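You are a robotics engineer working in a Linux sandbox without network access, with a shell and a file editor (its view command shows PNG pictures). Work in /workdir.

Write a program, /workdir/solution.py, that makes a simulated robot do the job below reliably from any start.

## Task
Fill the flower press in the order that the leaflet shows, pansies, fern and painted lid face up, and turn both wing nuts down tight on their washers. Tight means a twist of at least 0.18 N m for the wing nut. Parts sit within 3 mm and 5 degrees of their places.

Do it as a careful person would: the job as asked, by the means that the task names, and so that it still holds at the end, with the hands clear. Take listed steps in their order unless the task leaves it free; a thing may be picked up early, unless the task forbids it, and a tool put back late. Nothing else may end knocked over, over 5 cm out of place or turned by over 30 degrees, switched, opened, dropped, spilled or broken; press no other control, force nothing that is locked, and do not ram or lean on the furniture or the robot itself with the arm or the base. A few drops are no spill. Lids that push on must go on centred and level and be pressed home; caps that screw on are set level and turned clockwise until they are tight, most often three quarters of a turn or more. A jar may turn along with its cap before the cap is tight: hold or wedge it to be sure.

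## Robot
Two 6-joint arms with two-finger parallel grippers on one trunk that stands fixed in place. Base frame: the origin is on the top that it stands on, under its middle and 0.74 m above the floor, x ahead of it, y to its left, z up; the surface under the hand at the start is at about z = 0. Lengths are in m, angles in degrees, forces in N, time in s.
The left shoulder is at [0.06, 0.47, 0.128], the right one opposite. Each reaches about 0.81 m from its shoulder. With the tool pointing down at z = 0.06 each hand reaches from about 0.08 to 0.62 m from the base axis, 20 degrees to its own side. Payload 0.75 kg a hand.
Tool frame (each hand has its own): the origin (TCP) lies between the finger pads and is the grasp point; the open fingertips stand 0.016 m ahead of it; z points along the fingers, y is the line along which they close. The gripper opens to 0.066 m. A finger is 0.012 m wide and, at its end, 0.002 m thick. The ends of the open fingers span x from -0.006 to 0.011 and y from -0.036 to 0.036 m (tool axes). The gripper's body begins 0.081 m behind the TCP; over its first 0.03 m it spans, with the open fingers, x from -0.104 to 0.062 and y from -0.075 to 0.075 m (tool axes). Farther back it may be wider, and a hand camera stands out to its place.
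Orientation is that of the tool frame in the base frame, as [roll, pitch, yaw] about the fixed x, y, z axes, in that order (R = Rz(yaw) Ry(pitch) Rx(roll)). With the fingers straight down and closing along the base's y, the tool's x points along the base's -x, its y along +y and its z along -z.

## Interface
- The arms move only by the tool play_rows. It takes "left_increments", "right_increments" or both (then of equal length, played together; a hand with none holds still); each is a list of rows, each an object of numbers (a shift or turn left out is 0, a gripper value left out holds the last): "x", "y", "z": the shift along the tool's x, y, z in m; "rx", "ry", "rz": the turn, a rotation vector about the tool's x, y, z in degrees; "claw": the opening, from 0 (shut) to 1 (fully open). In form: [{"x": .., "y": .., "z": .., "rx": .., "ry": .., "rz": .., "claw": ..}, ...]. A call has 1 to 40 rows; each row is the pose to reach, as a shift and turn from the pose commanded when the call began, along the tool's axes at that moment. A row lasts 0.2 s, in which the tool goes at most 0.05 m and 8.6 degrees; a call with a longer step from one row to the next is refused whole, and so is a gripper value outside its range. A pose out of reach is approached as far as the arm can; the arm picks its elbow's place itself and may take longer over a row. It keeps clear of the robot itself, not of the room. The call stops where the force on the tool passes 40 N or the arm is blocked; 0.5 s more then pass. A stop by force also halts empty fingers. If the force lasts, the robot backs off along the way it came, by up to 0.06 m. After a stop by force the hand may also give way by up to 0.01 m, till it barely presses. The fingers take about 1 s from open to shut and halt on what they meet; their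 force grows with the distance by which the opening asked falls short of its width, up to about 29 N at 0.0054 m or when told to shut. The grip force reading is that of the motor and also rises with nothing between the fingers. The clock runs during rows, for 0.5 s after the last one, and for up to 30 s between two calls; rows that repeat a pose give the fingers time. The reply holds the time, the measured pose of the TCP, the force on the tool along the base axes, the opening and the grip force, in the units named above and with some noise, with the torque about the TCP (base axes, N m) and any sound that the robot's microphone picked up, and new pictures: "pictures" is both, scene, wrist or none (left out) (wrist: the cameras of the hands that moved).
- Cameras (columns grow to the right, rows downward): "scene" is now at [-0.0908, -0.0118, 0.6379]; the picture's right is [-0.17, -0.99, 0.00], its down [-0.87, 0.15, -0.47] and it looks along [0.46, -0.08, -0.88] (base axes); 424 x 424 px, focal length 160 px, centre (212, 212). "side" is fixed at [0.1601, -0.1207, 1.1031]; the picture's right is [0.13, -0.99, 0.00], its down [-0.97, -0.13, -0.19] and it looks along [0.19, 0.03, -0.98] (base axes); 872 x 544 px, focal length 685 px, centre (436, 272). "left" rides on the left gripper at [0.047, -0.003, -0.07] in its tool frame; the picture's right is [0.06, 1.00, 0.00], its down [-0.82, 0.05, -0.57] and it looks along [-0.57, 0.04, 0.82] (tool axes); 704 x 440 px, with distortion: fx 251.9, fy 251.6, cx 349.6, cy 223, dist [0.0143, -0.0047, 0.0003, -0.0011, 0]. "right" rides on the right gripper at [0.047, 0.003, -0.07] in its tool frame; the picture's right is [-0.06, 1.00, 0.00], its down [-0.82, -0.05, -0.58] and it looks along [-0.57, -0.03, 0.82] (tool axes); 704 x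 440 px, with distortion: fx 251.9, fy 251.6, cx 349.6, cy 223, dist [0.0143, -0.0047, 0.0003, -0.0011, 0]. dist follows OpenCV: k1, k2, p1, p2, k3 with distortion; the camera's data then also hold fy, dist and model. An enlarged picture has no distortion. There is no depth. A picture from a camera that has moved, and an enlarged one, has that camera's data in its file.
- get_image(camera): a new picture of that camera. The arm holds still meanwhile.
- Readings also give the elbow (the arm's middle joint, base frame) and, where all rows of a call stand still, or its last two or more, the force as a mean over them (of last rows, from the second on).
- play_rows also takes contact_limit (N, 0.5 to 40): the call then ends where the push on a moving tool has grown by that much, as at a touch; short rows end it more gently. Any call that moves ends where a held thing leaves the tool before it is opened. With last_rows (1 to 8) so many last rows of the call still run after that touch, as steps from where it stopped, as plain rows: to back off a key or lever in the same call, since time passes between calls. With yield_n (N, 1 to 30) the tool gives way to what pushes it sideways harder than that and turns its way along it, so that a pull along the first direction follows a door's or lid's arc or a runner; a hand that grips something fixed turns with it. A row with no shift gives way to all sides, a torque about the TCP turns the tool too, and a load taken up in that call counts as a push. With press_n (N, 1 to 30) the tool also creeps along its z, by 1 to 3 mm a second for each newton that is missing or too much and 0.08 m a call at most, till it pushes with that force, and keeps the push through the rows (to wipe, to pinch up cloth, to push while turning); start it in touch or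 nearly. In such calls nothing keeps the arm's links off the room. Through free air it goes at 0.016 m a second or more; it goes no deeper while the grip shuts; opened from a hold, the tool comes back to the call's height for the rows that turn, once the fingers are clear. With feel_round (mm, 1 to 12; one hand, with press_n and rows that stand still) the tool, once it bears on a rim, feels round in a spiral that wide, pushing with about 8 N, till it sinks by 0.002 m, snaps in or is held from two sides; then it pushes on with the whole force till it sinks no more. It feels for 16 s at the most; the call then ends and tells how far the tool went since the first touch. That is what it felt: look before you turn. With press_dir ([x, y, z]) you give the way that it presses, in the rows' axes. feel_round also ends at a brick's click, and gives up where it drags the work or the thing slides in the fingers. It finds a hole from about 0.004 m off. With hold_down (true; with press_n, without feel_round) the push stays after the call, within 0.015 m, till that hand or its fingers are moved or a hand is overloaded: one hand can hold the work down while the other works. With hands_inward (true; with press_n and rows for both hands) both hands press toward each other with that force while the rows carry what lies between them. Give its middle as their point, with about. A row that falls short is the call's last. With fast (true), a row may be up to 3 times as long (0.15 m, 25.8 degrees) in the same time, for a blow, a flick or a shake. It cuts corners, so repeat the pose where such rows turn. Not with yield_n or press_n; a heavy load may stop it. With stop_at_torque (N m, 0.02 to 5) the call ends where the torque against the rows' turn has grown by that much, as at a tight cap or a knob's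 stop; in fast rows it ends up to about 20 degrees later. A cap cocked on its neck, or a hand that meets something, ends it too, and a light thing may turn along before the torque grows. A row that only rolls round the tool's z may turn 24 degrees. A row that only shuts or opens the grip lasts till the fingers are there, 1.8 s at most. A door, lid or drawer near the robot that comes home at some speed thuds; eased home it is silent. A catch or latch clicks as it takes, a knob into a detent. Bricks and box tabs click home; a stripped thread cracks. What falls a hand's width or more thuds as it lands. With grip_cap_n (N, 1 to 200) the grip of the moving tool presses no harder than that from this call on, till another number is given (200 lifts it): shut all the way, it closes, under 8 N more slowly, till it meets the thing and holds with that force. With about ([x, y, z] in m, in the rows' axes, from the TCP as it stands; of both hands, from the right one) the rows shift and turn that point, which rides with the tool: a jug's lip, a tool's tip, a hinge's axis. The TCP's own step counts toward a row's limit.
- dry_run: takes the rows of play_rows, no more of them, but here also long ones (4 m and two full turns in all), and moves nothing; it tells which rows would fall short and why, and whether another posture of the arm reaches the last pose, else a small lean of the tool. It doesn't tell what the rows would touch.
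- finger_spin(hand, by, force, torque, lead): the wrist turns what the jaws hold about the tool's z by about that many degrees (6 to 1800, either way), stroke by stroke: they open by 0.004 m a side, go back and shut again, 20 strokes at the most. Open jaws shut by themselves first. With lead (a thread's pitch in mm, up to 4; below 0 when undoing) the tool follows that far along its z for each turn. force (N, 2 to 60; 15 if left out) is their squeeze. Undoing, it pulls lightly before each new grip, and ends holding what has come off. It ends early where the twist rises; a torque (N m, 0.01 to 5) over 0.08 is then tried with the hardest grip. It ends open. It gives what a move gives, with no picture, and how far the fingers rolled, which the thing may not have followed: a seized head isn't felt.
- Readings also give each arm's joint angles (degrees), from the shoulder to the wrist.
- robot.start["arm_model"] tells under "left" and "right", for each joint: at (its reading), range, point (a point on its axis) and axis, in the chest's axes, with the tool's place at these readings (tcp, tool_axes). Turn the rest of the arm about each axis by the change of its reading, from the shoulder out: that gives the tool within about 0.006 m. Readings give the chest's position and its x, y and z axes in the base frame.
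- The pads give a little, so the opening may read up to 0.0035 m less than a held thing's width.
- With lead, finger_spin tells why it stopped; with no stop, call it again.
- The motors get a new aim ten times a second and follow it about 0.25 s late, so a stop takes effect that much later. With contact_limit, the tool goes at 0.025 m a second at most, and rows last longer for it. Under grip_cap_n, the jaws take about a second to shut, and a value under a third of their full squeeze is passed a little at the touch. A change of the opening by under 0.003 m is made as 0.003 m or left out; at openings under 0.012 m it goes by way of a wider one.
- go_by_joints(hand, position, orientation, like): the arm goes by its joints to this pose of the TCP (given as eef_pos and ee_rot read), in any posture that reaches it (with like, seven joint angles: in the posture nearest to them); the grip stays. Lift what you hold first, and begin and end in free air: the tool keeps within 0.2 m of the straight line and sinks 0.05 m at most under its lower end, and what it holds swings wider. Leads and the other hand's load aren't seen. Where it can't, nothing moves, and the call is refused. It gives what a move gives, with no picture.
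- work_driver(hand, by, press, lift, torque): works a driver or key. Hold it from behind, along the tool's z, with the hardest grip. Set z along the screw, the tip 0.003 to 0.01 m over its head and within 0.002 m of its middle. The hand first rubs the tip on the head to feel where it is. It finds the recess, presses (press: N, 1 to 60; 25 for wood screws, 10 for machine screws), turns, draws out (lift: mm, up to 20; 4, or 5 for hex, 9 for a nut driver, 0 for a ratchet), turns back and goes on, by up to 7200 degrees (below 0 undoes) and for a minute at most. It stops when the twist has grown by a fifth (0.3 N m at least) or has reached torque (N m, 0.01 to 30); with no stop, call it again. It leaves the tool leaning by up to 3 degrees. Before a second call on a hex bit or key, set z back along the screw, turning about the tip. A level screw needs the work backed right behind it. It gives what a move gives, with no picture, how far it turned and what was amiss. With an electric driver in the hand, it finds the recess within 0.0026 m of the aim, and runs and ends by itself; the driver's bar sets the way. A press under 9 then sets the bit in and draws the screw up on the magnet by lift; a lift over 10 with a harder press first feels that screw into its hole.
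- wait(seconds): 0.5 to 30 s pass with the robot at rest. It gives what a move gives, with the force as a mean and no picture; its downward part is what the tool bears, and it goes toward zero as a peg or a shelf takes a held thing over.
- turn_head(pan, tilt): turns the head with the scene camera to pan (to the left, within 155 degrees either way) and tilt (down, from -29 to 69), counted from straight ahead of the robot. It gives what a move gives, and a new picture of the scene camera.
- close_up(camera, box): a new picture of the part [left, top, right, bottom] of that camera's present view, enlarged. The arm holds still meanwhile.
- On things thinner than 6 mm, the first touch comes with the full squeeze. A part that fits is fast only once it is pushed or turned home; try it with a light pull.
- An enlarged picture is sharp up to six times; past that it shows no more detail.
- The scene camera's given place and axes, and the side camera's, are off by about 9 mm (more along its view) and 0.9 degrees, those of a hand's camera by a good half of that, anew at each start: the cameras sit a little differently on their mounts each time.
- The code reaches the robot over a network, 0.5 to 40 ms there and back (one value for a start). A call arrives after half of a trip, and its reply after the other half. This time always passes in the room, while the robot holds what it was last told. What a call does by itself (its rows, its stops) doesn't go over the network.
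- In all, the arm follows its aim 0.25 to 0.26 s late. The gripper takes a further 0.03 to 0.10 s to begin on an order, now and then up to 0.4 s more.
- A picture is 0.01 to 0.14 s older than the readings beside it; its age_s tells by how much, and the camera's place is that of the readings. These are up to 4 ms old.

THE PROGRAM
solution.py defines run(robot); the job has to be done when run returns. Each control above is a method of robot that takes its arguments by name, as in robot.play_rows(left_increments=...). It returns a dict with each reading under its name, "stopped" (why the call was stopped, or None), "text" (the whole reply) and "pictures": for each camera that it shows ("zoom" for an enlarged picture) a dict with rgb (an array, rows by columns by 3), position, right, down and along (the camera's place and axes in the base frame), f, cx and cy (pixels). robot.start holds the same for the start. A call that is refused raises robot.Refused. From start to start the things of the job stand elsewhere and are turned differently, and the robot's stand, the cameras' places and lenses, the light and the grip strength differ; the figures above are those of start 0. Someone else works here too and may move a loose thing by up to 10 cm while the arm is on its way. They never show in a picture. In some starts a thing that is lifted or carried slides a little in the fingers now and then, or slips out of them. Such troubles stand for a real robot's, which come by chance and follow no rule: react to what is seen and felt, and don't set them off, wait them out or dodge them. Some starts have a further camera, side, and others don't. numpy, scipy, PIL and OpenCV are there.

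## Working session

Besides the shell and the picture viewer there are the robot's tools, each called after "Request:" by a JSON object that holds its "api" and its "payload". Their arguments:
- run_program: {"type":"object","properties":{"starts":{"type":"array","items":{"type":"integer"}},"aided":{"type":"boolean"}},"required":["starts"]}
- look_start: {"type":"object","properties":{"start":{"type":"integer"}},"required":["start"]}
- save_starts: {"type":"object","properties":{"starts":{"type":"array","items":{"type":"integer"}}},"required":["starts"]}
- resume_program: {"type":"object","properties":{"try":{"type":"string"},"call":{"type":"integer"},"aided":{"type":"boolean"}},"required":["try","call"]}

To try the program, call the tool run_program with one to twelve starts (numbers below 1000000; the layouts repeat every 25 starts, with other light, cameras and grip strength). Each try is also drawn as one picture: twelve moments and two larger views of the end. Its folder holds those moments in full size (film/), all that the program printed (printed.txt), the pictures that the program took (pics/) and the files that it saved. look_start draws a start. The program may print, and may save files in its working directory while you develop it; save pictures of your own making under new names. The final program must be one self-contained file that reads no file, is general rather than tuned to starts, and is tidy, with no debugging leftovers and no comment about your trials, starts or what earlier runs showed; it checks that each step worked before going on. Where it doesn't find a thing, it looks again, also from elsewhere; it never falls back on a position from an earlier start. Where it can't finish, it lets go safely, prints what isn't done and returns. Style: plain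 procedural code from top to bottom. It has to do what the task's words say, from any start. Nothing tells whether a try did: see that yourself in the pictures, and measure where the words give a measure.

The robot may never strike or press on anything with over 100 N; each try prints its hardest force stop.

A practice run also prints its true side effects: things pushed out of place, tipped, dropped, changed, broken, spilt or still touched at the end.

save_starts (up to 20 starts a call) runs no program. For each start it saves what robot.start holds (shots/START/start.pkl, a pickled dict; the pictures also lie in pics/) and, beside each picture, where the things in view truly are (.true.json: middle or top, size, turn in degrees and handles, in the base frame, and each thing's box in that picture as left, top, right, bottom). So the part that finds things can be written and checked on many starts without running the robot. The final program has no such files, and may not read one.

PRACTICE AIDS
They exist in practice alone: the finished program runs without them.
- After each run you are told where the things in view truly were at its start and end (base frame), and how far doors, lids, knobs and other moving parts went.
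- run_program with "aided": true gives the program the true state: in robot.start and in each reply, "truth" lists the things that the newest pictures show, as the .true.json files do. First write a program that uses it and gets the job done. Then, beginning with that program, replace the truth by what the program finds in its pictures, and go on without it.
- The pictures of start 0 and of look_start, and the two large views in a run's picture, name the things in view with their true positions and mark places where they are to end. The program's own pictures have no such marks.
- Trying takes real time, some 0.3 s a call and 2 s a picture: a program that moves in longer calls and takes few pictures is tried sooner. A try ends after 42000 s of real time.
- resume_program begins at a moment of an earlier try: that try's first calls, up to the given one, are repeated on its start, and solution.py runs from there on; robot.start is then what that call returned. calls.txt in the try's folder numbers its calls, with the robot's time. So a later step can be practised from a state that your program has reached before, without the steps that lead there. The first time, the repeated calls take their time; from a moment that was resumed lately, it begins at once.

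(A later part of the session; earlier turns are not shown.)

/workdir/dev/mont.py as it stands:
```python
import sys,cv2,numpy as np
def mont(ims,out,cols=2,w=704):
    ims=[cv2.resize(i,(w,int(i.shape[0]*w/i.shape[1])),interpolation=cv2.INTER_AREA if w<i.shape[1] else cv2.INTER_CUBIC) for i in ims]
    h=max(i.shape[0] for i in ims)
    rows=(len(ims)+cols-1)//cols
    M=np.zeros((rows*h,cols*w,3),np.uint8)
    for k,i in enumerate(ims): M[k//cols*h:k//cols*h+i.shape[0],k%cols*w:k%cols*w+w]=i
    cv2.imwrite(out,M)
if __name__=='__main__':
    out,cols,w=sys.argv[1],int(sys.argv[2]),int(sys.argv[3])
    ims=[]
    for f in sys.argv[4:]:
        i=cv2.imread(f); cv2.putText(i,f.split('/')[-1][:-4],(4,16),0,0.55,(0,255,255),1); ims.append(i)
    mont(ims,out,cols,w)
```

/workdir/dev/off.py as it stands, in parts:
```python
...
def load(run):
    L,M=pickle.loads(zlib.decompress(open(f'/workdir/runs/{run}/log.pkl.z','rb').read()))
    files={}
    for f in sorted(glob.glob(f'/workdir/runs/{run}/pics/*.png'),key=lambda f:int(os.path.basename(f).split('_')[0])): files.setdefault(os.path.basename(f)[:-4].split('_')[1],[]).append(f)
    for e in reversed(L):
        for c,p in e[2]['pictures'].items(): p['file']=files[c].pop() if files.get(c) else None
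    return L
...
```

```bash
cd /workdir && cat src/p2_vision.py
```

```text
# ---------------------------------------------------------------- the parts

def block(x, y, z):
    return np.array([[a, b, c] for a in x for b in y for c in z], float)


def disc(radius, z, x=0.0, count=24):
    angles = np.arange(count) * 2 * np.pi / count
    return np.array([[x + radius * np.cos(a), radius * np.sin(a), c] for a in angles for c in z])


def plate(thickness, colour, print_colour=None):
    rims = [disc(0.004, [thickness], x) for x in (-STUD, STUD)]
    return dict(solids=[block(np.linspace(-0.095, 0.095, 11), (-0.027, 0.027), (0, thickness))], rims=rims, width=0.054,
                height=thickness, colour=colour, print=print_colour, cell=0.002,
                rests=[(0, rot_z(a * RAD)) for a in range(0, 180, 4)])


# Each part has its origin in the middle of its underside. A rest is a height and turn at which it is looked for.
RISER = 0.021
STUD, STUD_TOP = 0.08, 0.074
HUB = 0.0069
WING = np.array([[6.8, 3.2], [14, 6.2], [17.6, 15.1], [14.8, 19.8], [10.3, 18.8], [5.3, 10.2]]) / 1000
WING_TIPS = np.array([[0, -WING[2, 0], WING[2, 1]], [0, WING[2, 0], WING[2, 1]]])
NUT_RESTS = ([(0, rot_z(a * RAD)) for a in range(0, 180, 15)]
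             + [(z, rot_z(a * RAD) @ rot_y(pitch * RAD) @ rot_z(roll * RAD)) for a in range(0, 360, 15)
                for z, pitch, roll in ((HUB, 90, -16), (HUB, 90, 0), (HUB, 90, 16), (0.0102, 115, 0))])
PARTS = {
    "base": dict(plate(0.016, "wood"), rims=[]),
    "card": plate(0.004, "wood"),
    "felt": plate(0.004, "red"),
    "pansies": plate(0.004, "pale", "purple"),
    "fern": plate(0.004, "pale", "leaf"),
    "lid": plate(0.012, "teal", "petal"),
    "washer": dict(solids=[disc(0.012, [0.003])], rims=[disc(0.0038, [0.003])], width=0.024, height=0.003, colour="steel",
                   print=None, cell=0.001, rests=[(0, np.eye(3))]),
    "nut": dict(solids=[disc(HUB, (0, 0.0096))] + [np.array([[x, s * r, z] for r, z in WING for x in (-0.0015, 0.0015)]) for s in (-1, 1)],
                rims=[], width=2 * WING[2, 0], height=WING[:, 1].max(), colour="brass", print=None, cell=0.001, rests=NUT_RESTS),
    "studs": dict(solids=[np.r_[disc(0.003, np.linspace(0.054, STUD_TOP - 0.0015, 3), x), disc(0.0019, [STUD_TOP], x)] for x in (-STUD, STUD)],
                  rims=[], colour="steel", print=None, open_below=0.056),
}
LEAFLET = ["card", "pansies", "felt", "card", "fern", "felt", "card", "lid"]


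def is_plate(kind):
    return kind not in ("washer", "nut")


def placed_solids(kind, p, R):
    return [p + solid @ R.T for solid in PARTS[kind]["solids"]]


def finger_solids(gap):
    return [np.r_[block((-0.002, 0.0082), side * (gap / 2 + np.array([0, 0.002])), [TIP]),
                  block((-0.026, 0.032), side * (gap / 2 + np.array([0, 0.009])), [-0.045]),
                  block((-0.02, 0.02), [side * (gap / 2 + 0.024)], (-0.045, -0.065))] for side in (-1, 1)]


# ---------------------------------------------------------------- finding and measuring parts

def ramp(value, low, high):
    return np.clip((value - low) / (high - low), 0, 1)


def study(view, camera):
    """Add to a view how well each pixel fits each colour, judged against the board as this camera shows it."""
    mat = shrink(mat_pixels(view["rgb"]), 2)
    blue, green, light = tones(view["rgb"], 0.7)
    if mat.mean() > 0.08 or "mat" not in camera:
        camera["mat"] = [np.median(t[mat]) for t in (blue, green, light)]
    blue, green, light = (t - m for t, m in zip((blue, green, light), camera["mat"]))
    warm, cool, lit = ramp(blue, -0.5, -0.68), ramp(blue, -0.3, -0.1), ramp(light, -1.2, -0.8)
    grey = ramp(blue, -0.12, -0.26) * ramp(blue, -0.72, -0.58) * ramp(abs(green), 0.16, 0.09)
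    view["colours"] = dict(
        mat=ramp(np.hypot(blue, 2 * green), 0.34, 0.18), wood=warm * ramp(abs(green - 0.05), 0.18, 0.11) * lit,
        brass=warm * ramp(green, 0.03, 0.11) * ramp(green, 0.36, 0.28), red=warm * ramp(green, -0.1, -0.2),
        teal=cool * ramp(green, 0.12, 0.24), purple=cool * ramp(green, -0.08, -0.18), leaf=warm * ramp(green, 0.16, 0.26),
        pale=ramp(blue, -0.12, -0.24) * ramp(blue, -0.78, -0.66) * ramp(light, 0.28, 0.44),
        petal=ramp(green, 0.14, 0.06) * ramp(light, 0.2, 0.4), steel=grey * ramp(light, -0.8, -0.5))
    view["light"] = light
    beyond = abs(on_level(view, np.indices(mat.shape)[::-1].transpose(1, 2, 0), MAT)[..., :2]) > BOARD - 0.003
    view["table"] = beyond.any(-1) & (view["colours"]["wood"] > 0.3)
    view["smooth"] = cv2.GaussianBlur(view["rgb"].astype(np.float32), (0, 0), 0.6)
    view["seen"] = shrink(np.ones(mat.shape, bool), 3)
    return view


def hull(view, solid):
    """The corners of a convex solid that make its outline in a view, in order, and their pixels."""
    solid = solid[(solid - view["p"]) @ view["R"][:, 2] > 0.008]
    pixels = project(view, solid)
    order = cv2.convexHull(pixels.astype(np.float32), returnPoints=False)[:, 0] if len(solid) > 2 else []
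    return solid[order], pixels[order]


def silhouette(view, solids):
    mask = np.zeros(view["rgb"].shape[:2], np.uint8)
    for solid in solids:
        pixels = hull(view, solid)[1]
        if len(pixels):
            cv2.fillConvexPoly(mask, np.round(pixels * 8).astype(np.int32), 1, shift=3)
    return mask > 0


def without(view, solids):
    return dict(view, seen=view["seen"] & ~grow(silhouette(view, solids), 3))


def sample(image, pixels):
    pixels = pixels.astype(np.float32)
    return cv2.remap(image.astype(np.float32, copy=False), pixels[..., 0], pixels[..., 1], cv2.INTER_LINEAR)


def likeness(view, kind):
    part = PARTS[kind]
    return np.maximum(view["colours"][part["colour"]], view["colours"][part["print"] or part["colour"]])


def level_grid(centre, half, cell, z):
    x, y = (c + cell * np.arange(-round(h / cell), round(h / cell) + 1) for c, h in zip(centre, half))
    return np.stack(np.broadcast_arrays(x[None], y[:, None], z), -1)


def search(view, kind, centre, half, least):
    """Rough poses, with their scores, at which a part lying at centre's height and within half of it matches the view."""
    part = PARTS[kind]
    cell, level = part["cell"], centre[2] + (0.008 if kind == "nut" else part["height"])
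    pad = int(max(norm(solid).max() for solid in part["solids"]) * 1.15 / cell) + 5
    grid = level_grid(centre[:2], np.array([half, half]) + pad * cell, cell, level)
    pixels = project(view, grid)
    seen = sample(view["seen"] & ~(view["table"] & (part["colour"] == "wood")), pixels)
    match = seen * (2 * sample(likeness(view, kind), pixels) - 1)
    if (match > 0).sum() < 60:
        return []
    ray = np.r_[centre[:2], level] - view["p"]
    found = []
    for lift, R in part["rests"]:
        z, inside = centre[2] + lift, np.zeros((2 * pad + 1,) * 2, np.uint8)
        for k, solid in enumerate(part["solids"] + part["rims"]):
            solid = solid @ R.T + z * UP
            flat = (solid[:, :2] - np.outer(solid[:, 2] - level, ray[:2] / ray[2])) / cell + pad
            cv2.fillConvexPoly(inside, cv2.convexHull(np.round(flat * 8).astype(np.int32)), int(k < len(part["solids"])), shift=3)
        ring = grow(inside, 3) & (inside == 0)
        pattern = (inside / inside.sum() - ring / ring.sum()).astype(np.float32)
        score = cv2.matchTemplate(match, pattern, cv2.TM_CCORR) / np.maximum(cv2.matchTemplate(seen, abs(pattern), cv2.TM_CCORR), 1.3)
        peaks = (score > least) & (score == cv2.dilate(score, np.ones((9, 9), np.uint8)))
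        found += [(score[i, j], np.r_[grid[i + pad, j + pad, :2], z], R) for i, j in np.argwhere(peaks)]
    return sorted(found, key=lambda f: -f[0])


def outline(view, kind, p, R):
    """Points along the part's visible outline, and the way out of the part in the picture."""
    part = PARTS[kind]
    loops = [hull(view, solid) for solid in placed_solids(kind, p, R)]
    count = len(loops)
    loops += [hull(view, p + rim @ R.T) for rim in part["rims"]]
    points, ways = [np.zeros((0, 3))], [np.zeros((0, 2))]
    for k, (corners, pixels) in enumerate(loops):
        if len(corners) < 3:
            continue
        sides = np.roll(pixels, -1, 0) - pixels
        ends = np.r_[0, np.cumsum(np.minimum(norm(sides), 900))]
        marks = np.arange(0.5, ends[-1], 4 if count == 1 and k == 0 and ends[-1] > 400 else 1.2)
        i = np.searchsorted(ends, marks) - 1
        some = corners[i] + (np.roll(corners, -1, 0) - corners)[i] * ((marks - ends[i]) / np.diff(ends)[i])[:, None]
        way = sides[i][:, ::-1] * [1, -1] / norm(sides[i])[:, None] * (1 if k < count else -1)
        keep = (some - p) @ R[:, 2] > part.get("open_below", -1)
        for _, other in loops[:k] + loops[k + 1:count] if k < count else ():
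            if len(other) > 2:
                outward = (np.roll(other, -1, 0) - other)[:, ::-1] * [1, -1]
                keep &= (((project(view, some) + 1.5 * way)[:, None] - other) * outward).sum(-1).max(1) > 0
        points.append(some[keep])
        ways.append(way[keep])
    points, ways = np.concatenate(points), np.concatenate(ways)
    shown = sample(view["seen"], project(view, points)[None])[0] > 0.9 if len(points) else []
    return points[shown], ways[shown]


def edges(view, like, pixels, ways, span):
    """How far along each way the part's edge lies, and how clear that edge is."""
    steps = np.arange(-span - 3, span + 3.1, 0.5)
    lines = pixels[:, None] + steps[:, None] * ways[:, None]
    colour, like, seen = sample(view["smooth"], lines), sample(like, lines), sample(view["seen"], lines)
    slope = norm(np.gradient(colour, 0.5, axis=1)) / (colour.mean(-1).mean(1, keepdims=True) + 20)
    slope = ndimage.gaussian_filter1d(slope, 1, axis=1)
    like = ndimage.uniform_filter1d(like, 4, axis=1)
    before, after, middle = like[:, 2:-10], like[:, 10:-2], slope[:, 6:-6]
    crest = (middle >= slope[:, 5:-7]) & (middle > slope[:, 7:-5]) & (seen[:, 6:-6] > 0.9)
    clear = crest * np.sqrt(middle) * ramp(middle, 0.015, 0.04) * (0.1 + before) * (0.3 + np.maximum(before - after, 0))
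    rows, best = np.arange(len(lines)), (clear * np.exp(-0.7 * (steps[6:-6] / span) ** 2)).argmax(1)
    a, b, c = (slope[rows, best + 6 + k] for k in (-1, 0, 1))
    offset = steps[best + 6] + 0.5 * np.clip((c - a) / (2 * np.maximum(2 * b - a - c, 1e-9)), -0.5, 0.5)
    return offset, np.minimum(clear[rows, best] / 0.2, 1)


def freedom(x=0.0, z=0.0, tilt=0.0, yaw=0.0):
    """The ways in which a pose may be off, as columns: shift, and turn about the part's origin."""
    return np.diag([x, x, z, tilt * RAD, tilt * RAD, yaw * RAD])


def fit_outline(view, kind, p, R, free, slack):
    """Fit a pose that is within about slack of the part to its edges. Gives the pose and the share of edge found."""
    like, amounts, start = likeness(view, kind), np.zeros(free.shape[1]), (p, R)
    widest = float(np.clip(slack * view["focal"][0] / norm(p - view["p"]), 3, 24))
    share = 0.0
    for span in np.round(np.r_[np.geomspace(widest, 3, 5), 2.5, 2.5] * 2) / 2:
        points, ways = outline(view, kind, p, R)
        if len(points) < 20:
            return p, R, 0.0
        own, pixels = (points - p) @ R, project(view, points)
        offset, clear = edges(view, like, pixels, ways, span)
        for scale in span * np.array([0.8, 0.5, 0.3]):
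            d = (p + own @ R.T - view["p"]) @ view["R"]
            pull = np.c_[ways, -(ways * d[:, :2]).sum(1) / d[:, 2]] @ view["R"].T * view["focal"][0] / d[:, 2:]
            J = np.c_[pull, np.cross(own @ R.T, pull)] @ free
            miss = offset - ((project(view, p + own @ R.T) - pixels) * ways).sum(1)
            weight = clear / (1 + (miss / scale) ** 2) ** 2 / (6 * scale ** 2)
            amounts += np.linalg.solve(J.T * weight @ J + np.eye(len(amounts)), J.T @ (miss * weight) - amounts)
            change = free @ amounts
            p, R = start[0] + change[:3], turn(change[3:]) @ start[1]
        share = np.mean((abs(miss) < 1.3) * ramp(clear, 0.1, 0.4))
    return p, R, share


def overlap(view, kind, p, R):
    """How well the part's colour fills its outline and ends there: 1 at best."""
    inside = silhouette(view, placed_solids(kind, p, R))
    ring = grow(inside, int(np.clip(0.003 * view["focal"][0] / norm(p - view["p"]), 2, 8))) & ~inside & view["seen"]
    ring &= ~(view["table"] & (PARTS[kind]["colour"] == "wood"))
    inside &= view["seen"]
    if min(inside.sum(), ring.sum()) < 30:
        return 0.0
    like = likeness(view, kind)
    return like[inside].mean() - like[ring].mean()


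def mean_in(view, image, solids):
    inside = silhouette(view, solids) & view["seen"]
    return image[inside].mean() if inside.sum() > 3 else np.nan


def shows_hole(view, kind, p, R, x):
    """Whether the part's colour gives way at one of its holes; None where that is out of sight."""
    z = [PARTS[kind]["height"]]
    hole, face = (project(view, p + disc(radius, z, x) @ R.T)[None] for radius in (0.0015, 0.008))
    if sample(view["seen"], hole).min() < 0.9:
        return None
    change = [np.median(sample(image, face)) - np.percentile(sample(image, hole), 25) for image in (view["light"], likeness(view, kind))]
    return bool(max(change) > 0.25)


def shows_studs(view, kind, p, R):
    heights = (PARTS[kind]["height"] + 0.002, max(MAT + STUD_TOP - p[2] - 0.006, 0.018))
    shafts = [mean_in(view, view["colours"]["steel"], [p + disc(0.002, heights, x) @ R.T]) for x in (-STUD, STUD)]
    return any(share > 0.4 for share in shafts) and not any(share < 0.2 for share in shafts)


def is_genuine(view, kind, p, R):
    """Tell a part from other things of its colour and size: by its print, its studs or its holes."""
    part = PARTS[kind]
    if not is_plate(kind):
        return kind == "nut" or shows_hole(view, kind, p, R, 0) is not False
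    middle = [p + block((-0.05, 0.05), (-0.015, 0.015), [part["height"]]) @ R.T]
    if part["print"] and not mean_in(view, view["colours"][part["print"]], middle) > 0.12:
        return False
    if kind == "base":
        return shows_studs(view, kind, p, R)
    return any(shows_hole(view, kind, p, R, x) for x in (-STUD, STUD))


def measure(view, kind, centre, half):
    """The parts of a kind that a view shows within half of centre, each with its fitted pose and a score."""
    found, tried = [], []
    for _, p, R in search(view, kind, centre, half, 0.3):
        middle = p + R[:, 2] * PARTS[kind]["height"] / 2
        if sum(norm(middle - other) < PARTS[kind]["width"] / 2 for other in tried) >= (5 if kind == "nut" else 1):
            continue
        tried.append(middle)
        free = freedom(0.006, 0.006, 3, 6)
        if kind == "nut":
            free = np.c_[freedom(0.003, 0.0003, 1.5, 10), np.r_[0, 0, 0, 15 * RAD * R[:, 2]]]
        guesses = [p + along * R[:, 0] for along in ((0, -0.008, 0.008) if is_plate(kind) else (0,))]
        p, R, share = max((fit_outline(view, kind, guess, R, free, 3 * PARTS[kind]["cell"]) for guess in guesses), key=lambda fit: fit[2])
        score = (overlap(view, kind, p, R) + share) / 2
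        if score > 0.4 and is_genuine(view, kind, p, R):
            found.append(dict(kind=kind, p=p, R=R, score=score))
    return distinct(found)


def middle_of(thing):
    return thing["p"] + thing["R"][:, 2] * PARTS[thing["kind"]]["height"] / 2


def spine(thing):
    """Points along the middle of a part; all of it lies within about half its width of them."""
    reach = 0.07 * is_plate(thing["kind"])
    return middle_of(thing) + np.outer(np.linspace(-reach, reach, 15), thing["R"][:, 0])


def apart(a, b):
    return norm(spine(a)[:, None, :2] - spine(b)[:, :2]).min()


def distinct(things):
    kept = []
    for thing in sorted(things, key=lambda t: -t["score"]):
        if all(apart(thing, other) > PARTS[thing["kind"]]["width"] / 2 for other in kept):
            kept.append(thing)
    return kept


def scan(views, kind, level):
    """All parts of a kind that lie on the board at about that height, in the head's pictures of its two halves."""
    tiles = [(0, 0.22, 0.25)] if is_plate(kind) else [(x, y, 0.08) for x in (-0.15, 0, 0.15) for y in (0.075, 0.225, 0.375)]
    found = [thing for view, side in zip(views, (1, -1)) for x, y, half in tiles
             for thing in measure(view, kind, np.array([x, side * y, level]), half)]
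    return distinct([thing for thing in found if (abs(middle_of(thing)[:2]) < BOARD + 0.03 * (thing["score"] > 0.7)).all()])
```

```bash
cd /workdir && cat src/p3_hands.py && cat dev/build.py dev/debug.py dev/e9.py
```

```text
# ---------------------------------------------------------------- looking round

def survey(w):
    """Take the arms out of the way, picture the board and note where it is bare."""
    for arm in w["arms"]:
        park(w, arm)
    halves = [block((-0.2, 0.2), (-0.02 * side, 0.46 * side), (0, 0.05)) for side in (1, -1)]
    w["views"] = [study(head_picture(w, corners), w["head"]) for corners in halves]
    cells = level_grid((0, 0), BOARD + 0.01, 0.003, MAT)
    left, right = (sample(view["colours"]["mat"], project(view, cells)) > 0.5 for view in w["views"])
    inner = (abs(cells[..., :2]) < BOARD - 0.012).all(-1)
    taken = ~np.where(cells[..., 1] > 0, left, right) & inner
    taken = grow(ndimage.binary_opening(taken, np.ones((2, 2))), 1)
    w["maps"] = dict(cells=cells, room=ndimage.distance_transform_edt(~taken) * 0.003,
                     tops=cells[::2, ::2][taken[::2, ::2]] + 0.02 * UP)


def see(w, arm):
    view = study(look(w, arm), arm)
    p, R = hand_pose(w, arm)
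    return without(view, [p + solid @ R.T for solid in finger_solids(arm["gap"])])


def stack_top(w):
    return MAT + sum(PARTS[kind]["height"] for kind in w["stack"])


def stud_tips(w):
    return [w["press"]["p"] + w["press"]["R"] @ [x, 0, STUD_TOP] for x in (-STUD, STUD)]


# ---------------------------------------------------------------- room for the hand

# Boxes that hold the hand above its fingertips, as lowest and highest corner in the tool frame.
HAND_BOXES = np.array([[[-0.025, -0.078, -0.102], [0.028, 0.078, -0.07]], [[0.03, -0.015, -0.1], [0.066, 0.015, -0.068]],
                       [[-0.115, -0.03, -0.145], [-0.04, 0.03, -0.094]], [[-0.04, -0.03, -0.2], [0.03, 0.03, -0.1]]])


def clearance(w, p, R, gap):
    """The least distance of the hand, but for its fingertips, from the board and what stands on it."""
    fingers = [[[-half, min(side * gap / 2, side * (gap / 2 + thick)), z - 0.03], [half + 0.004, max(side * gap / 2, side * (gap / 2 + thick)), z]]
               for side in (-1, 1) for z, half, thick in ((-0.012, 0.022, 0.02), (-0.042, 0.03, 0.024))]
    boxes = np.r_[HAND_BOXES, fingers]
    studs = [tip - depth * UP for tip in stud_tips(w) for depth in np.arange(0, 0.06, 0.005)]
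    lid = w["press"]["p"] + block(np.linspace(-0.095, 0.095, 20), (-0.025, 0, 0.025), [stack_top(w) - MAT]) @ w["press"]["R"].T
    points = (np.r_[w["maps"]["tops"], studs, lid] - p) @ R
    points = points[norm(points) < 0.23]
    outside = np.maximum(boxes[:, None, 0] - points, points - boxes[:, None, 1])
    lowest = min((p + block(*box.T) @ R.T)[:, 2].min() for box in boxes)
    return min(lowest - MAT, np.min(norm(np.maximum(outside, 0)) + np.minimum(outside.max(-1), 0), initial=1))


def held_pose(w, arm):
    p, R = hand_pose(w, arm)
    return p + R @ arm["held"]["p"], R @ arm["held"]["R"]


def hang(arm, R):
    """How far the fingers and what they hold reach below the grasp point, with the tool turned to R."""
    solids = finger_solids(arm["gap"])
    if arm["held"]:
        solids += placed_solids(arm["held"]["kind"], arm["held"]["p"], arm["held"]["R"])
    return -(np.concatenate(solids) @ R[2]).min()


def lean_to_reach(w, arm, p, R):
    origin, axes = w["board"]
    outward = p - axes.T @ (arm["shoulder"] - origin)
    axis = np.cross(outward, UP) / norm(outward[:2])
    leaned = [turn(angle * RAD * axis) @ R for angle in range(0, 31, 2)]
    return next((option for option in leaned if ease(w, arm, p, option) > -2 * RAD), R)


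def travel(w, arm, p, R, level=None):
    """Rise, then cross the board to above a pose, with the hand and its load no lower than level."""
    level = level or MAT + STUD_TOP + 0.012
    rise(w, arm, level + hang(arm, hand_pose(w, arm)[1]))
    above = np.r_[p[:2], max(p[2], level + hang(arm, R))]
    move(w, arm, above, lean_to_reach(w, arm, above, R), speed=0.12 if arm["held"] else 0.2, rest=3)


def lower(w, arm, height, speed=0.04):
    """Go straight down to a height; the joints that set the sideways place stay as they are."""
    p, R = hand_pose(w, arm)
    move(w, arm, np.r_[p[:2], height], R, speed, rest=3, free=False)


# ---------------------------------------------------------------- taking and setting down

# The grip on each kind, the place on the pads that meets it, and how far from its middle a layer is taken.
SQUEEZE = dict(base=25, lid=20, washer=12, nut=15)
PAD = np.array([0.003, 0, TIP])
OFF_MIDDLE = 0.035

# A lying nut is taken with the hand leaning one way, and stood up with it leaning the other way.
NUT_LEANS = ((-18, 50), (24, -42))


def is_lying(thing):
    return thing["kind"] == "nut" and tilt_of(thing["R"]) > 30 * RAD


def grips_on(w, arm, thing):
    """Ways to grip a part: the tool's place and axes, and a small mark against the less liked ones."""
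    kind, p, R = thing["kind"], thing["p"], thing["R"]
    if is_lying(thing):
        tips = (p + WING_TIPS @ R.T).mean(0)
        axes = [tool_down(heading(R[:, 2]) + np.pi * (lean > 0), lean * RAD) for lean, _ in NUT_LEANS]
        return [(np.r_[tips[:2], MAT] - A @ (PAD + [0.002 * np.sign(-A[2, 0]), 0, 0]), A, 0.1 * k) for k, A in enumerate(axes)]
    if kind == "nut":
        axes = [tool_down(heading(R[:, 0]) + yaw) for yaw in (0, np.pi)]
        return [(p + R[:, 2] * 0.005 + TIP * UP, A, 0) for A in axes]
    if kind == "washer":
        axes = [tool_down(yaw * RAD) for yaw in range(0, 360, 15)]
        return [(p - 0.002 * UP - A @ PAD, A, 0.1 * abs(A[1, 0])) for A in axes]
    if kind == "base":
        ways = [(R @ tool_down(yaw, lean * RAD), x, abs(x) + abs(lean) / 100) for yaw in (0, np.pi)
                for x in (-0.025, 0, 0.025) for lean in (-16, -8, 0, 8, 16)]
        return [(p + R @ [x, 0, 0.005] - A @ PAD, A, mark) for A, x, mark in ways]
    axes = [R @ tool_down(yaw) for yaw in (0, np.pi)]
    return [(p + OFF_MIDDLE * A[:, 0] - 0.002 * R[:, 2] - A @ PAD, A, 0.3 * (arm["side"] * A[0, 0] < 0 and bool(PARTS[kind]["print"]))) for A in axes]


def opening_for(kind):
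    return min(PARTS[kind]["width"] + 0.014, OPENING)


def best_grip(w, arm, thing, view):
    """The grip that the arm reaches with most room to spare: its merit (under 0 if none will do), place and axes."""
    gap, rated = opening_for(thing["kind"]), []
    for p, R, mark in grips_on(w, arm, thing):
        p = p + UP * max(MAT - (p + block((-0.002, 0.008), [0], [TIP])[:, :] @ R.T)[:, 2].min() - 0.0003, 0)
        reach = ease(w, arm, p, R) / (12 * RAD) + 0.5
        if reach < 0:
            rated.append((reach, p, R))
            continue
        feet = p + block((-0.002, 0.003, 0.008), np.outer((-1, 1), gap / 2 + np.array([-0.003, 0, 0.003])).ravel(), [TIP]) @ R.T
        pixels = project(view, feet)[None]
        crowded = (sample(view["seen"], pixels) * (1 - sample(view["colours"]["mat"], pixels))).mean()
        room = clearance(w, p, R, gap) / 0.008
        rated.append((min(reach, room, 1.5) * (1 - 0.7 * crowded) * (1 - mark), p, R))
    return max(rated, key=lambda grip: grip[0])


def snap_to_rest(thing):
    """A part that is seen level and near the board or its risers lies exactly so."""
    if tilt_of(thing["R"]) < 3 * RAD:
        for level in (MAT, RISER):
            if abs(thing["p"][2] - level) < 0.003:
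                return dict(thing, p=np.r_[thing["p"][:2], level], R=rot_z(heading(thing["R"][:, 0])))
    return thing


def look_closer(w, arm, thing, half):
    """Find a part again in the hand's camera."""
    view = see(w, arm)
    level = MAT if is_lying(thing) else thing["p"][2]
    found = [t for t in measure(view, thing["kind"], np.r_[middle_of(thing)[:2], level], half) if t["score"] > 0.55]
    if not found:
        raise Setback(f"the hand's camera does not show the {thing['kind']} where it was seen before")
    thing = max(found, key=lambda t: t["score"] - 3 * norm(middle_of(t) - middle_of(thing)))
    rested = snap_to_rest(thing)
    if rested is not thing:
        p, R, _ = fit_outline(view, thing["kind"], rested["p"], rested["R"], freedom(x=0.002, yaw=3), 0.002)
        thing = dict(thing, p=p, R=R)
    #D say('closer', thing['kind'], '%.2f' % thing['score'], middle_of(thing) * 1000, 'tilt %.0f' % (tilt_of(thing['R']) / RAD), 'roll %.0f' % (np.arcsin(thing['R'][2, 1]) / RAD), trs(w, thing['kind'], near=thing['p']))
    return thing, view


def take(w, arm, thing):
    """Look at a part from far and from near, grip it and make sure that it is held."""
    kind = thing["kind"]
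    _, p, R = best_grip(w, arm, thing, w["views"][int(thing["p"][1] < 0)])
    set_fingers(w, arm, OPENING)
    travel(w, arm, p, tool_down(heading(-R[:, 0])))
    thing, view = look_closer(w, arm, thing, 0.06)
    merit, p, R = best_grip(w, arm, thing, view)
    if merit < 0:
        raise Setback(f"the {arm['name']} hand has no room to grip the {kind}")
    hover = (PARTS[kind]["height"] + 0.008) * UP
    travel(w, arm, p, R)
    set_fingers(w, arm, opening_for(kind))
    move(w, arm, p + hover, lean_to_reach(w, arm, p + hover, R), speed=0.1, rest=3)
    thing, _ = look_closer(w, arm, thing, 0.012)
    p, R, _ = min(grips_on(w, arm, thing), key=lambda grip: norm(grip[0] - p) + 0.1 * norm(turn_vector(grip[1] @ R.T)))
    settle(w, arm, p + hover / 2, R, within=0.0015 if is_plate(kind) else 0.0008)
    lower(w, arm, max(p[2], MAT + hang(arm, R) - 0.0005))
    p, R = hand_pose(w, arm)
    set_fingers(w, arm, 0, SQUEEZE.get(kind, 14))
    #D say('gripped', hs(w, arm))
    if abs(arm["gap"] - PARTS[kind]["width"] + 0.001) > 0.0035:
        raise Setback(f"the fingers shut to {arm['gap'] * 1000:.0f} mm, not on the {kind}")

    # Shutting centres the part between the fingers, and squares a flat-sided one with them.
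    place, axes = R.T @ (thing["p"] - p), R.T @ thing["R"]
    if is_plate(kind):
        square = turn(np.cross(axes[:, 1], [0, np.sign(axes[1, 1]), 0]))
        place, axes = PAD + square @ (place - PAD), square @ axes
    place[1] -= (place + axes @ WING_TIPS.mean(0) * (kind == "nut"))[1]
    arm["held"] = dict(kind=kind, p=place, R=axes, gap=arm["gap"])


def measure_hold(w, arm, view):
    """See how the part sits in the fingers now. Gives how far that is from how it sat before."""
    held, (p, R) = arm["held"], hand_pose(w, arm)
    spread = [0.004, 0.001, 0.003, RAD, 6 * RAD, RAD] if is_plate(held["kind"]) else [0.003, 0.001, 0.0015, 2 * RAD, 6 * RAD, 3 * RAD]
    free = np.kron(np.eye(2), R) * spread
    before = held_pose(w, arm)
    place, axes, share = fit_outline(view, held["kind"], *before, free, 0.002)
    if share < 0.75:
        tries = [(before[0] + R @ [x, 0, z], turn(R[:, 1] * pitch * RAD) @ before[1])
                 for x in (-0.006, 0, 0.006) for z in (0, 0.003) for pitch in (-12, -4, 0, 4, 12)]
        place, axes, share = max([(place, axes, share)] + [fit_outline(view, held["kind"], *guess, free, 0.004) for guess in tries], key=lambda fit: fit[2])
    if share < 0.4:
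        raise Setback(f"the {held['kind']} is not seen between the fingers")
    moved = norm(np.concatenate(placed_solids(held["kind"], place, axes)) - np.concatenate(placed_solids(held["kind"], *before))).max()
    held.update(p=R.T @ (place - p), R=R.T @ axes)
    #D say('hold %.2f moved %.1f' % (share, moved * 1000), held['p'] * 1000, 'z', held['R'][:2, 2] / RAD, 'at', place * 1000)
    return moved


def release(w, arm):
    kind, arm["held"] = arm["held"]["kind"], None
    set_fingers(w, arm, opening_for(kind))
    rise(w, arm, MAT + STUD_TOP + 0.012 + hang(arm, hand_pose(w, arm)[1]))


def set_down(w, arm, p, R):
    """Stand the held part on the board, with the tool above p and turned to R."""
    travel(w, arm, p, R, level=0.045 if arm["held"]["kind"] == "base" else None)
    settle(w, arm, np.r_[p[:2], MAT + hang(arm, R) + 0.01], R, within=0.002, tries=2)
    lower(w, arm, MAT + hang(arm, hand_pose(w, arm)[1]) - 0.0005)
    #D say('down', hs(w, arm))
    release(w, arm)


def set_aside(w, arm, near, keep_off=None):
    """Set the held part down on bare board as near to a point as there is room, a nut on its foot."""
    held, maps = arm["held"], w["maps"]
    if held["kind"] == "nut" and abs(held["R"][2, 2]) < 0.85:
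        lean = NUT_LEANS[int(held["R"][0, 2] > 0)][1] * RAD
        options = [tool_down(yaw * RAD, lean) for yaw in range(0, 360, 20)]
    else:
        options = [rot_z(yaw * RAD) @ held["R"].T for yaw in range(0, 360, 90)]
    radius = PARTS[held["kind"]]["width"] / 2 + 0.018
    usable = (maps["room"] > radius) & (abs(maps["cells"][..., :2]) < BOARD - radius).all(-1)
    spots = maps["cells"][::3, ::3][usable[::3, ::3]]
    for spot in spots[np.argsort(norm(spots[:, :2] - near[:2]))][:400]:
        rated = []
        for R in options:
            thing = dict(kind=held["kind"], p=spot, R=rot_z(heading((R @ held["R"])[:, 0])))
            p = np.r_[(spot - R @ held["p"])[:2], MAT + hang(arm, R)]
            cells = (spine(thing)[None, :, :2] - maps["cells"][0, 0, :2]) / 0.003
            if sample(maps["room"] * usable, cells).min() > radius and ease(w, arm, p, R) > 0 and (not keep_off or apart(thing, keep_off) > radius + 0.045):
                rated.append((min(ease(w, arm, p, R) / (20 * RAD), clearance(w, p, R, opening_for(held["kind"])) / 0.015), p, R))
        merit, p, R = max(rated, key=lambda option: option[0], default=(0, None, None))
        if merit > 0.3:
            return set_down(w, arm, p, R)
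    raise Setback(f"there is no room to set the {held['kind']} down")
"""build.py main.py [run_folder call]  -> development solution.py"""
import sys,glob,pickle,zlib,base64
src=''.join(open(f).read() for f in sorted(glob.glob('/workdir/src/p*.py')))
src=src.replace('#D ','')
state,base='',0
if len(sys.argv)>2:
    base=int(sys.argv[3]); M=pickle.loads(zlib.decompress(open(f'/workdir/runs/{sys.argv[2]}/log.pkl.z','rb').read()))[1]
    state=base64.b64encode(zlib.compress(M[base])).decode()
open('/workdir/solution.py','w').write(src+open('/workdir/dev/debug.py').read()+''.join(open('/workdir/dev/'+f).read() for f in sys.argv[1].split('+'))+f'\n_BASE={base}\n_STATE={state!r}\n')

# ======== development wrapper (not part of the final program)
import pickle as _pk, copy as _cp, base64 as _b64, zlib as _zl, traceback as _tb, sys as _sys
np.set_printoptions(precision=1, suppress=True, linewidth=200)
_LOG = []; _W = {}; _MARK = {}
class _Rob:
    def __init__(s, r):
        s._r = r; s.start = r.start; s.Refused = r.Refused; s.truth = r.start.get('truth'); s.last = r.start
        s._keep('start', {}, r.start)
    def _keep(s, name, kw, rep):
        q = dict(rep); q['pictures'] = {c: {k: v for k, v in p.items() if k != 'rgb'} for c, p in rep.get('pictures', {}).items()}
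        f = _sys._getframe(); st = []
        while f and len(st) < 9:
            st.append(f.f_code.co_name); f = f.f_back
        ws = _W.get('w')
        snap = _cp.deepcopy({k: v for k, v in ws.items() if k not in ('robot', 'head', 'maps', 'views')}) if ws and q['pictures'] else None
        if snap and 'head' in ws: snap['head'] = {k: ws['head'][k] for k in 'pR'}
        _LOG.append((name, kw, q, st[2:], snap))
    def __getattr__(s, name):
        def call(**kw):
            rep = getattr(s._r, name)(**kw); s._keep(name, kw, rep)
            if rep.get('truth') and rep.get('pictures'): s.truth = rep['truth']
            if 'time_s' in rep: s.last = rep
            if rep.get('stopped'): print('  [%d] STOPPED %s' % (len(_LOG) - 1 + _BASE, rep['stopped']))
            return rep
        return call
def mark(w, name):
    take_readings(w, w['robot'].wait(seconds=0.5))
    n = len(_LOG) - 1 + _BASE
    _MARK[n] = _pk.dumps({k: (dict(v, rgb=v['rgb'] * 0) if k == 'head' else v) for k, v in w.items() if k not in ('robot', 'views', 'maps')})
    print('MARK', n, name, 't=%.0f' % w['robot'].last['time_s'])
def say(*a): print('  [%d]' % (len(_LOG) - 1 + _BASE), *a)
def run(robot):
    r = _Rob(robot)
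    try:
        if _STATE:
            w = _pk.loads(_zl.decompress(_b64.b64decode(_STATE))); w['robot'] = r
        else:
            w = dict(robot=r, board=(np.zeros(3), np.eye(3)), arms=[make_arm(robot.start, n) for n in ('left', 'right')])
        _W['w'] = w
        main(w, bool(_STATE))
    except Exception:
        print(_tb.format_exc())
    finally:
        open('log.pkl.z', 'wb').write(_zl.compress(_pk.dumps((_LOG, _MARK))))
def true_board(w):
    if 'tb' not in w:
        T = w['robot'].start['truth']
        ys = {'felt': (0.408, -0.156), 'corr': (0.324, 0.156, -0.408), 'fern': (0.24,), 'pans': (-0.24,), 'pain': (-0.324,)}
        b = [t for t in T if 'project board' in t['name']][0]
        A, B = [], []
        for t in T:
            if t['name'][:4] in ys and 'centre' in t:
                y = min(ys[t['name'][:4]], key=lambda y: abs(y - t['centre'][1] + b['centre'][1]))
                A.append(y); B.append(t['centre'][:2])
        c = np.polyfit(A, np.array(B), 1)
        R = rot_z(np.arctan2(-c[0, 0], c[0, 1]))
        w['tb'] = (np.r_[c[1], 0] - 0.02 * R[:, 0], R)
    return w['tb']
def tru(w, name, fresh=None):
    if not w['robot'].truth: return []
    name = dict(base='press base', pansies='pansy', nut='wing nut', lid='press lid').get(name, name)
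    if fresh: w['robot'].get_image(camera=fresh)
    o, R = true_board(w)
    return [(R.T @ (np.array(t['centre']) - o), wrap(t['yaw'] * RAD - heading(R[:, 0])), t['tilt']) for t in w['robot'].truth if name in t['name'] and 'centre' in t and 'yaw' in t]
def trs(w, name, fresh=None, near=None):
    T = tru(w, name, fresh)
    if near is not None: T = sorted(T, key=lambda t: norm(t[0][:2] - near[:2]))[:1]
    return ' '.join('%s y%.0f t%s' % (p * 1000, y / RAD, t) for p, y, t in T)
def hs(w, a):
    p, R = hand_pose(w, a); r = w['robot'].last; n = a['name']
    return '%s p%s yaw%.1f z%s gap%.1f gf%.1f F%s T%s' % (n[0], p * 1000, heading(-R[:, 0]) / RAD, R[:2, 2] / RAD, r[n + '_finger_gap'] * 1000, r[n + '_grip_force'], np.array(r[n + '_wrist_force']), r[n + '_ft_torque'])
def main(w, resumed):
    if not resumed:
        true_board(w)
        for a in w['arms']: park(w, a)
        find_board(w)
        for a in w['arms']:
            calibrate_hand(w, a); park(w, a)
        mark(w, 'calibrated')
    survey(w)
    w['press'] = scan(w['views'], 'base', MAT)[0]; w['stack'] = ['base']
    for k in range(4):
        try:
            nuts = [t for t in scan(w['views'], 'nut', MAT)[:2] if is_lying(t)]
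            say('nuts', [(round(t['score'], 2), middle_of(t) * 1000, round(tilt_of(t['R']) / RAD)) for t in nuts])
            if not nuts: break
            t = nuts[0]
            G = [best_grip(w, a, t, w['views'][int(t['p'][1] < 0)]) for a in w['arms']]; say('merit', [round(g[0], 2) for g in G])
            a = w['arms'][int(G[1][0] > G[0][0])]
            take(w, a, t)
            rise(w, a, 0.06); v = see(w, a); measure_hold(w, a, v)
            set_aside(w, a, np.array([-0.13, -w['board'][0][1] + a['side'] * 0.21]))
            p, R = hand_pose(w, a); move(w, a, p, tool_down(heading(-R[:, 0]))); see(w, a); say(trs(w, 'nut', near=p))
        except Setback as e:
            say('SETBACK', e); a['held'] = None; set_fingers(w, a, OPENING)
        survey(w)
    mark(w, 'nuts')
```

View /workdir/start0/pics/000_side.png

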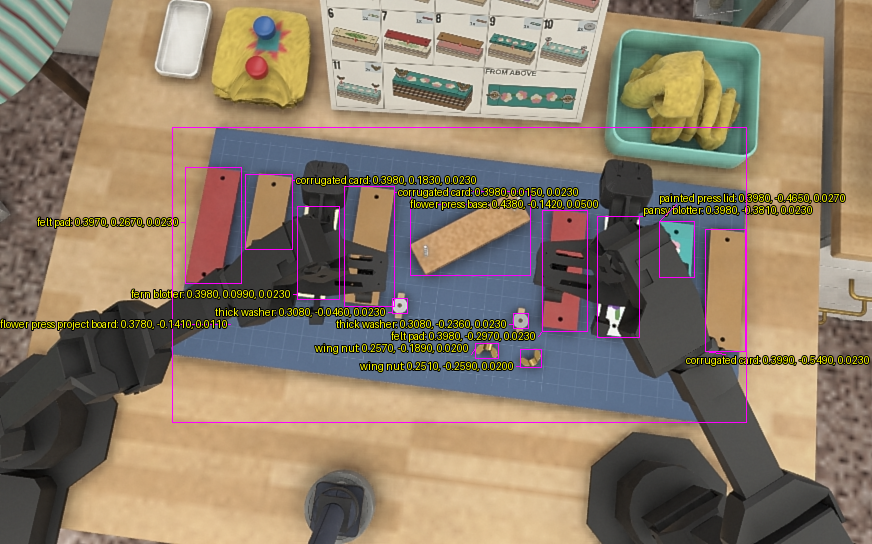

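```bash
cd /workdir && ls runs shots | head -100; cat dev/off.py dev/pv.py; python3 -c "
import json,glob
f=sorted(glob.glob('shots/0/**/*.true.json',recursive=True))
print(f)
for t in json.load(open(f[-1])) if isinstance(json.load(open(f[-1])),list) else json.load(open(f[-1])).items(): print(t)
"
```

```text
runs:
004_start0
005_start0
005_start1
005_start10
005_start13
006_start2
006_start3
006_start4
006_start5
006_start6
006_start7
007_start0
008_start0
008_start3
009_start0
010_start0
011_start0
012_start0
013_start1
013_start15
013_start4
013_start9
014_start0
014_start4

shots:
0
1
10
11
12
13
14
15
16
17
18
19
2
20
21
22
23
24
3
4
5
6
7
8
9
"""offline helpers"""
import sys,glob,pickle,zlib,json,os,time,copy
sys.path.insert(0,'/workdir/dev')
exec(''.join(open(f).read() for f in sorted(glob.glob('/workdir/src/p*.py'))))
from mont import mont
np.set_printoptions(precision=1,suppress=True,linewidth=200)
def load(run):
    L,M=pickle.loads(zlib.decompress(open(f'/workdir/runs/{run}/log.pkl.z','rb').read()))
    files={}
    for f in sorted(glob.glob(f'/workdir/runs/{run}/pics/*.png'),key=lambda f:int(os.path.basename(f).split('_')[0])): files.setdefault(os.path.basename(f)[:-4].split('_')[1],[]).append(f)
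    for e in reversed(L):
        for c,p in e[2]['pictures'].items(): p['file']=files[c].pop() if files.get(c) else None
    return L
def raw(e):
    c,p=list(e[2]['pictures'].items())[0]
    return c,make_view(dict(p,rgb=cv2.imread(p['file'])[...,::-1]))
def hview(L,i,refine=True):
    c,v=raw(L[i]); w=copy.deepcopy(L[i][4]); arm=[a for a in w['arms'] if a['name']==c][0]
    v['p'],v['R']=camera_pose(w,arm,arm['q'],arm['errors'])
    placed=refine and (place_by_grid(v,False) or place_by_grid(v,True))
    if placed: learn_from_view(w,arm,arm['q'],placed); v['p'],v['R']=camera_pose(w,arm,arm['q'],arm['errors'])
    p,R=hand_pose(w,arm); v=without(study(v,arm),[p+f@R.T for f in finger_solids(arm['gap'])])
    return w,arm,v
def board_frame(s):
    T={(t['name'],tuple(t['centre'])):t for f in glob.glob(f'/workdir/shots/{s%25}/pics/*.true.json') for t in json.load(open(f))['things'] if 'centre' in t}.values()
    Ls=np.array(sorted([t['centre'][:2] for t in T if t['name'][:4] in('corr','felt','fern','pans','pain')],key=lambda c:c[1]))
    R=rot_z(-np.arctan(np.polyfit(Ls[:,1],Ls[:,0],1)[0]))
    return np.r_[Ls.mean(0),0]-R[:,0]*0.02,R,list(T)
def rect(v,c,half,res,R=np.eye(3)):
    a,b=np.meshgrid(np.arange(-half,half,res),np.arange(half,-half,-res))
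    q=project(v,c+a[...,None]*R[:,0]+b[...,None]*R[:,1]).astype(np.float32)
    return cv2.remap(v['rgb'],q[...,0],q[...,1],cv2.INTER_CUBIC)[...,::-1].copy()

def zview(L,i):
    c,v=raw(L[i]); return study(dict(v,**L[i][4]['head']),{})
def draw(v,things,im=None,k=1):
    im=cv2.resize(v['rgb'][...,::-1],None,fx=k,fy=k,interpolation=cv2.INTER_CUBIC) if im is None else im
    for t in things:
        pts,_=outline(v,t['kind'],t['p'],t['R'])
        for u in (project(v,pts)+.5)*k-.5: cv2.circle(im,tuple(np.round(u).astype(int).tolist()),int(k>2),(0,255,0) if t['kind']!='base' else (0,0,255),-1)
    return im
def truths(L,i,w):
    o,R=w['tb']; return [(t['name'],R.T@(np.array(t['centre'])-o),wrap(t['yaw']*RAD-heading(R[:,0])),t['tilt']) for t in L[i][2].get('truth',[]) if 'centre' in t and 'yaw' in t]
"""pv.py run base cols width i1 i2 ... : pictures by call number"""
exec(open('dev/off.py').read())
L=load(sys.argv[1]); base=int(sys.argv[2]); ims=[]
for i in sys.argv[5:]:
    k=int(i)-base
    while not L[k][2]['pictures']: k-=1
    im=raw(L[k])[1]['rgb'][...,::-1].copy(); cv2.putText(im,str(k+base),(4,18),0,0.6,(0,255,255),2); ims.append(im)
mont(ims,'pics/a1.png',int(sys.argv[3]),int(sys.argv[4]))
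['shots/0/pics/000_left.true.json', 'shots/0/pics/000_right.true.json', 'shots/0/pics/000_scene.true.json', 'shots/0/pics/000_side.true.json']
('time_s', 0.0)
('things', [{'name': 'flower press base', 'centre': [0.438, -0.142, 0.05], 'size': [0.19, 0.054, 0.074], 'yaw': 125.0, 'tilt': 0, 'foot_top_z': [0.013, 0.087], 'box': [410, 191, 530, 275]}, {'name': 'corrugated card', 'centre': [0.398, 0.015, 0.023], 'size': [0.19, 0.054, 0.004], 'yaw': -180.0, 'tilt': 0, 'foot_top_z': [0.021, 0.025], 'box': [344, 186, 394, 306]}, {'name': 'pansy blotter', 'centre': [0.398, -0.381, 0.023], 'size': [0.19, 0.054, 0.004], 'yaw': -180.0, 'tilt': 0, 'foot_top_z': [0.021, 0.025], 'box': [597, 216, 639, 337]}, {'name': 'felt pad', 'centre': [0.398, -0.297, 0.023], 'size': [0.19, 0.054, 0.004], 'yaw': -180.0, 'tilt': 0, 'foot_top_z': [0.021, 0.025], 'box': [542, 210, 587, 331]}, {'name': 'corrugated card', 'centre': [0.398, 0.183, 0.023], 'size': [0.19, 0.054, 0.004], 'yaw': -180.0, 'tilt': 0, 'foot_top_z': [0.021, 0.025], 'box': [245, 174, 292, 249]}, {'name': 'fern blotter', 'centre': [0.398, 0.099, 0.023], 'size': [0.19, 0.054, 0.004], 'yaw': -180.0, 'tilt': 0, 'foot_top_z': [0.021, 0.025], 'box': [297, 206, 339, 299]}, {'name': 'felt pad', 'centre': [0.397, 0.267, 0.023], 'size': [0.19, 0.054, 0.004], 'yaw': -180.0, 'tilt': 0, 'foot_top_z': [0.021, 0.025], 'box': [185, 167, 241, 283]}, {'name': 'corrugated card', 'centre': [0.399, -0.549, 0.023], 'size': [0.19, 0.054, 0.004], 'yaw': -180.0, 'tilt': 0, 'foot_top_z': [0.021, 0.025], 'box': [705, 229, 745, 351]}, {'name': 'painted press lid', 'centre': [0.398, -0.465, 0.027], 'size': [0.19, 0.054, 0.012], 'yaw': -180.0, 'tilt': 0, 'foot_top_z': [0.021, 0.033], 'box': [659, 221, 694, 277]}, {'name': 'thick washer', 'centre': [0.308, -0.046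, 0.023], 'size': [0.024, 0.024, 0.003], 'yaw': 90.0, 'tilt': 0, 'foot_top_z': [0.021, 0.024], 'box': [392, 298, 407, 313]}, {'name': 'thick washer', 'centre': [0.308, -0.236, 0.023], 'size': [0.024, 0.024, 0.003], 'yaw': 90.0, 'tilt': 0, 'foot_top_z': [0.021, 0.024], 'box': [513, 313, 528, 328]}, {'name': 'wing nut', 'centre': [0.257, -0.189, 0.02], 'size': [0.036, 0.014, 0.02], 'yaw': -97.0, 'tilt': 90, 'foot_top_z': [0.013, 0.027], 'box': [475, 343, 498, 358]}, {'name': 'wing nut', 'centre': [0.251, -0.259, 0.02], 'size': [0.036, 0.014, 0.02], 'yaw': 125.0, 'tilt': 90, 'foot_top_z': [0.013, 0.027], 'box': [520, 349, 541, 367]}, {'name': 'flower press project board', 'centre': [0.378, -0.141, 0.011], 'size': [0.88, 0.38, 0.021], 'yaw': -90.0, 'tilt': 0, 'foot_top_z': [0.0, 0.021], 'box': [172, 127, 746, 422]}])
```

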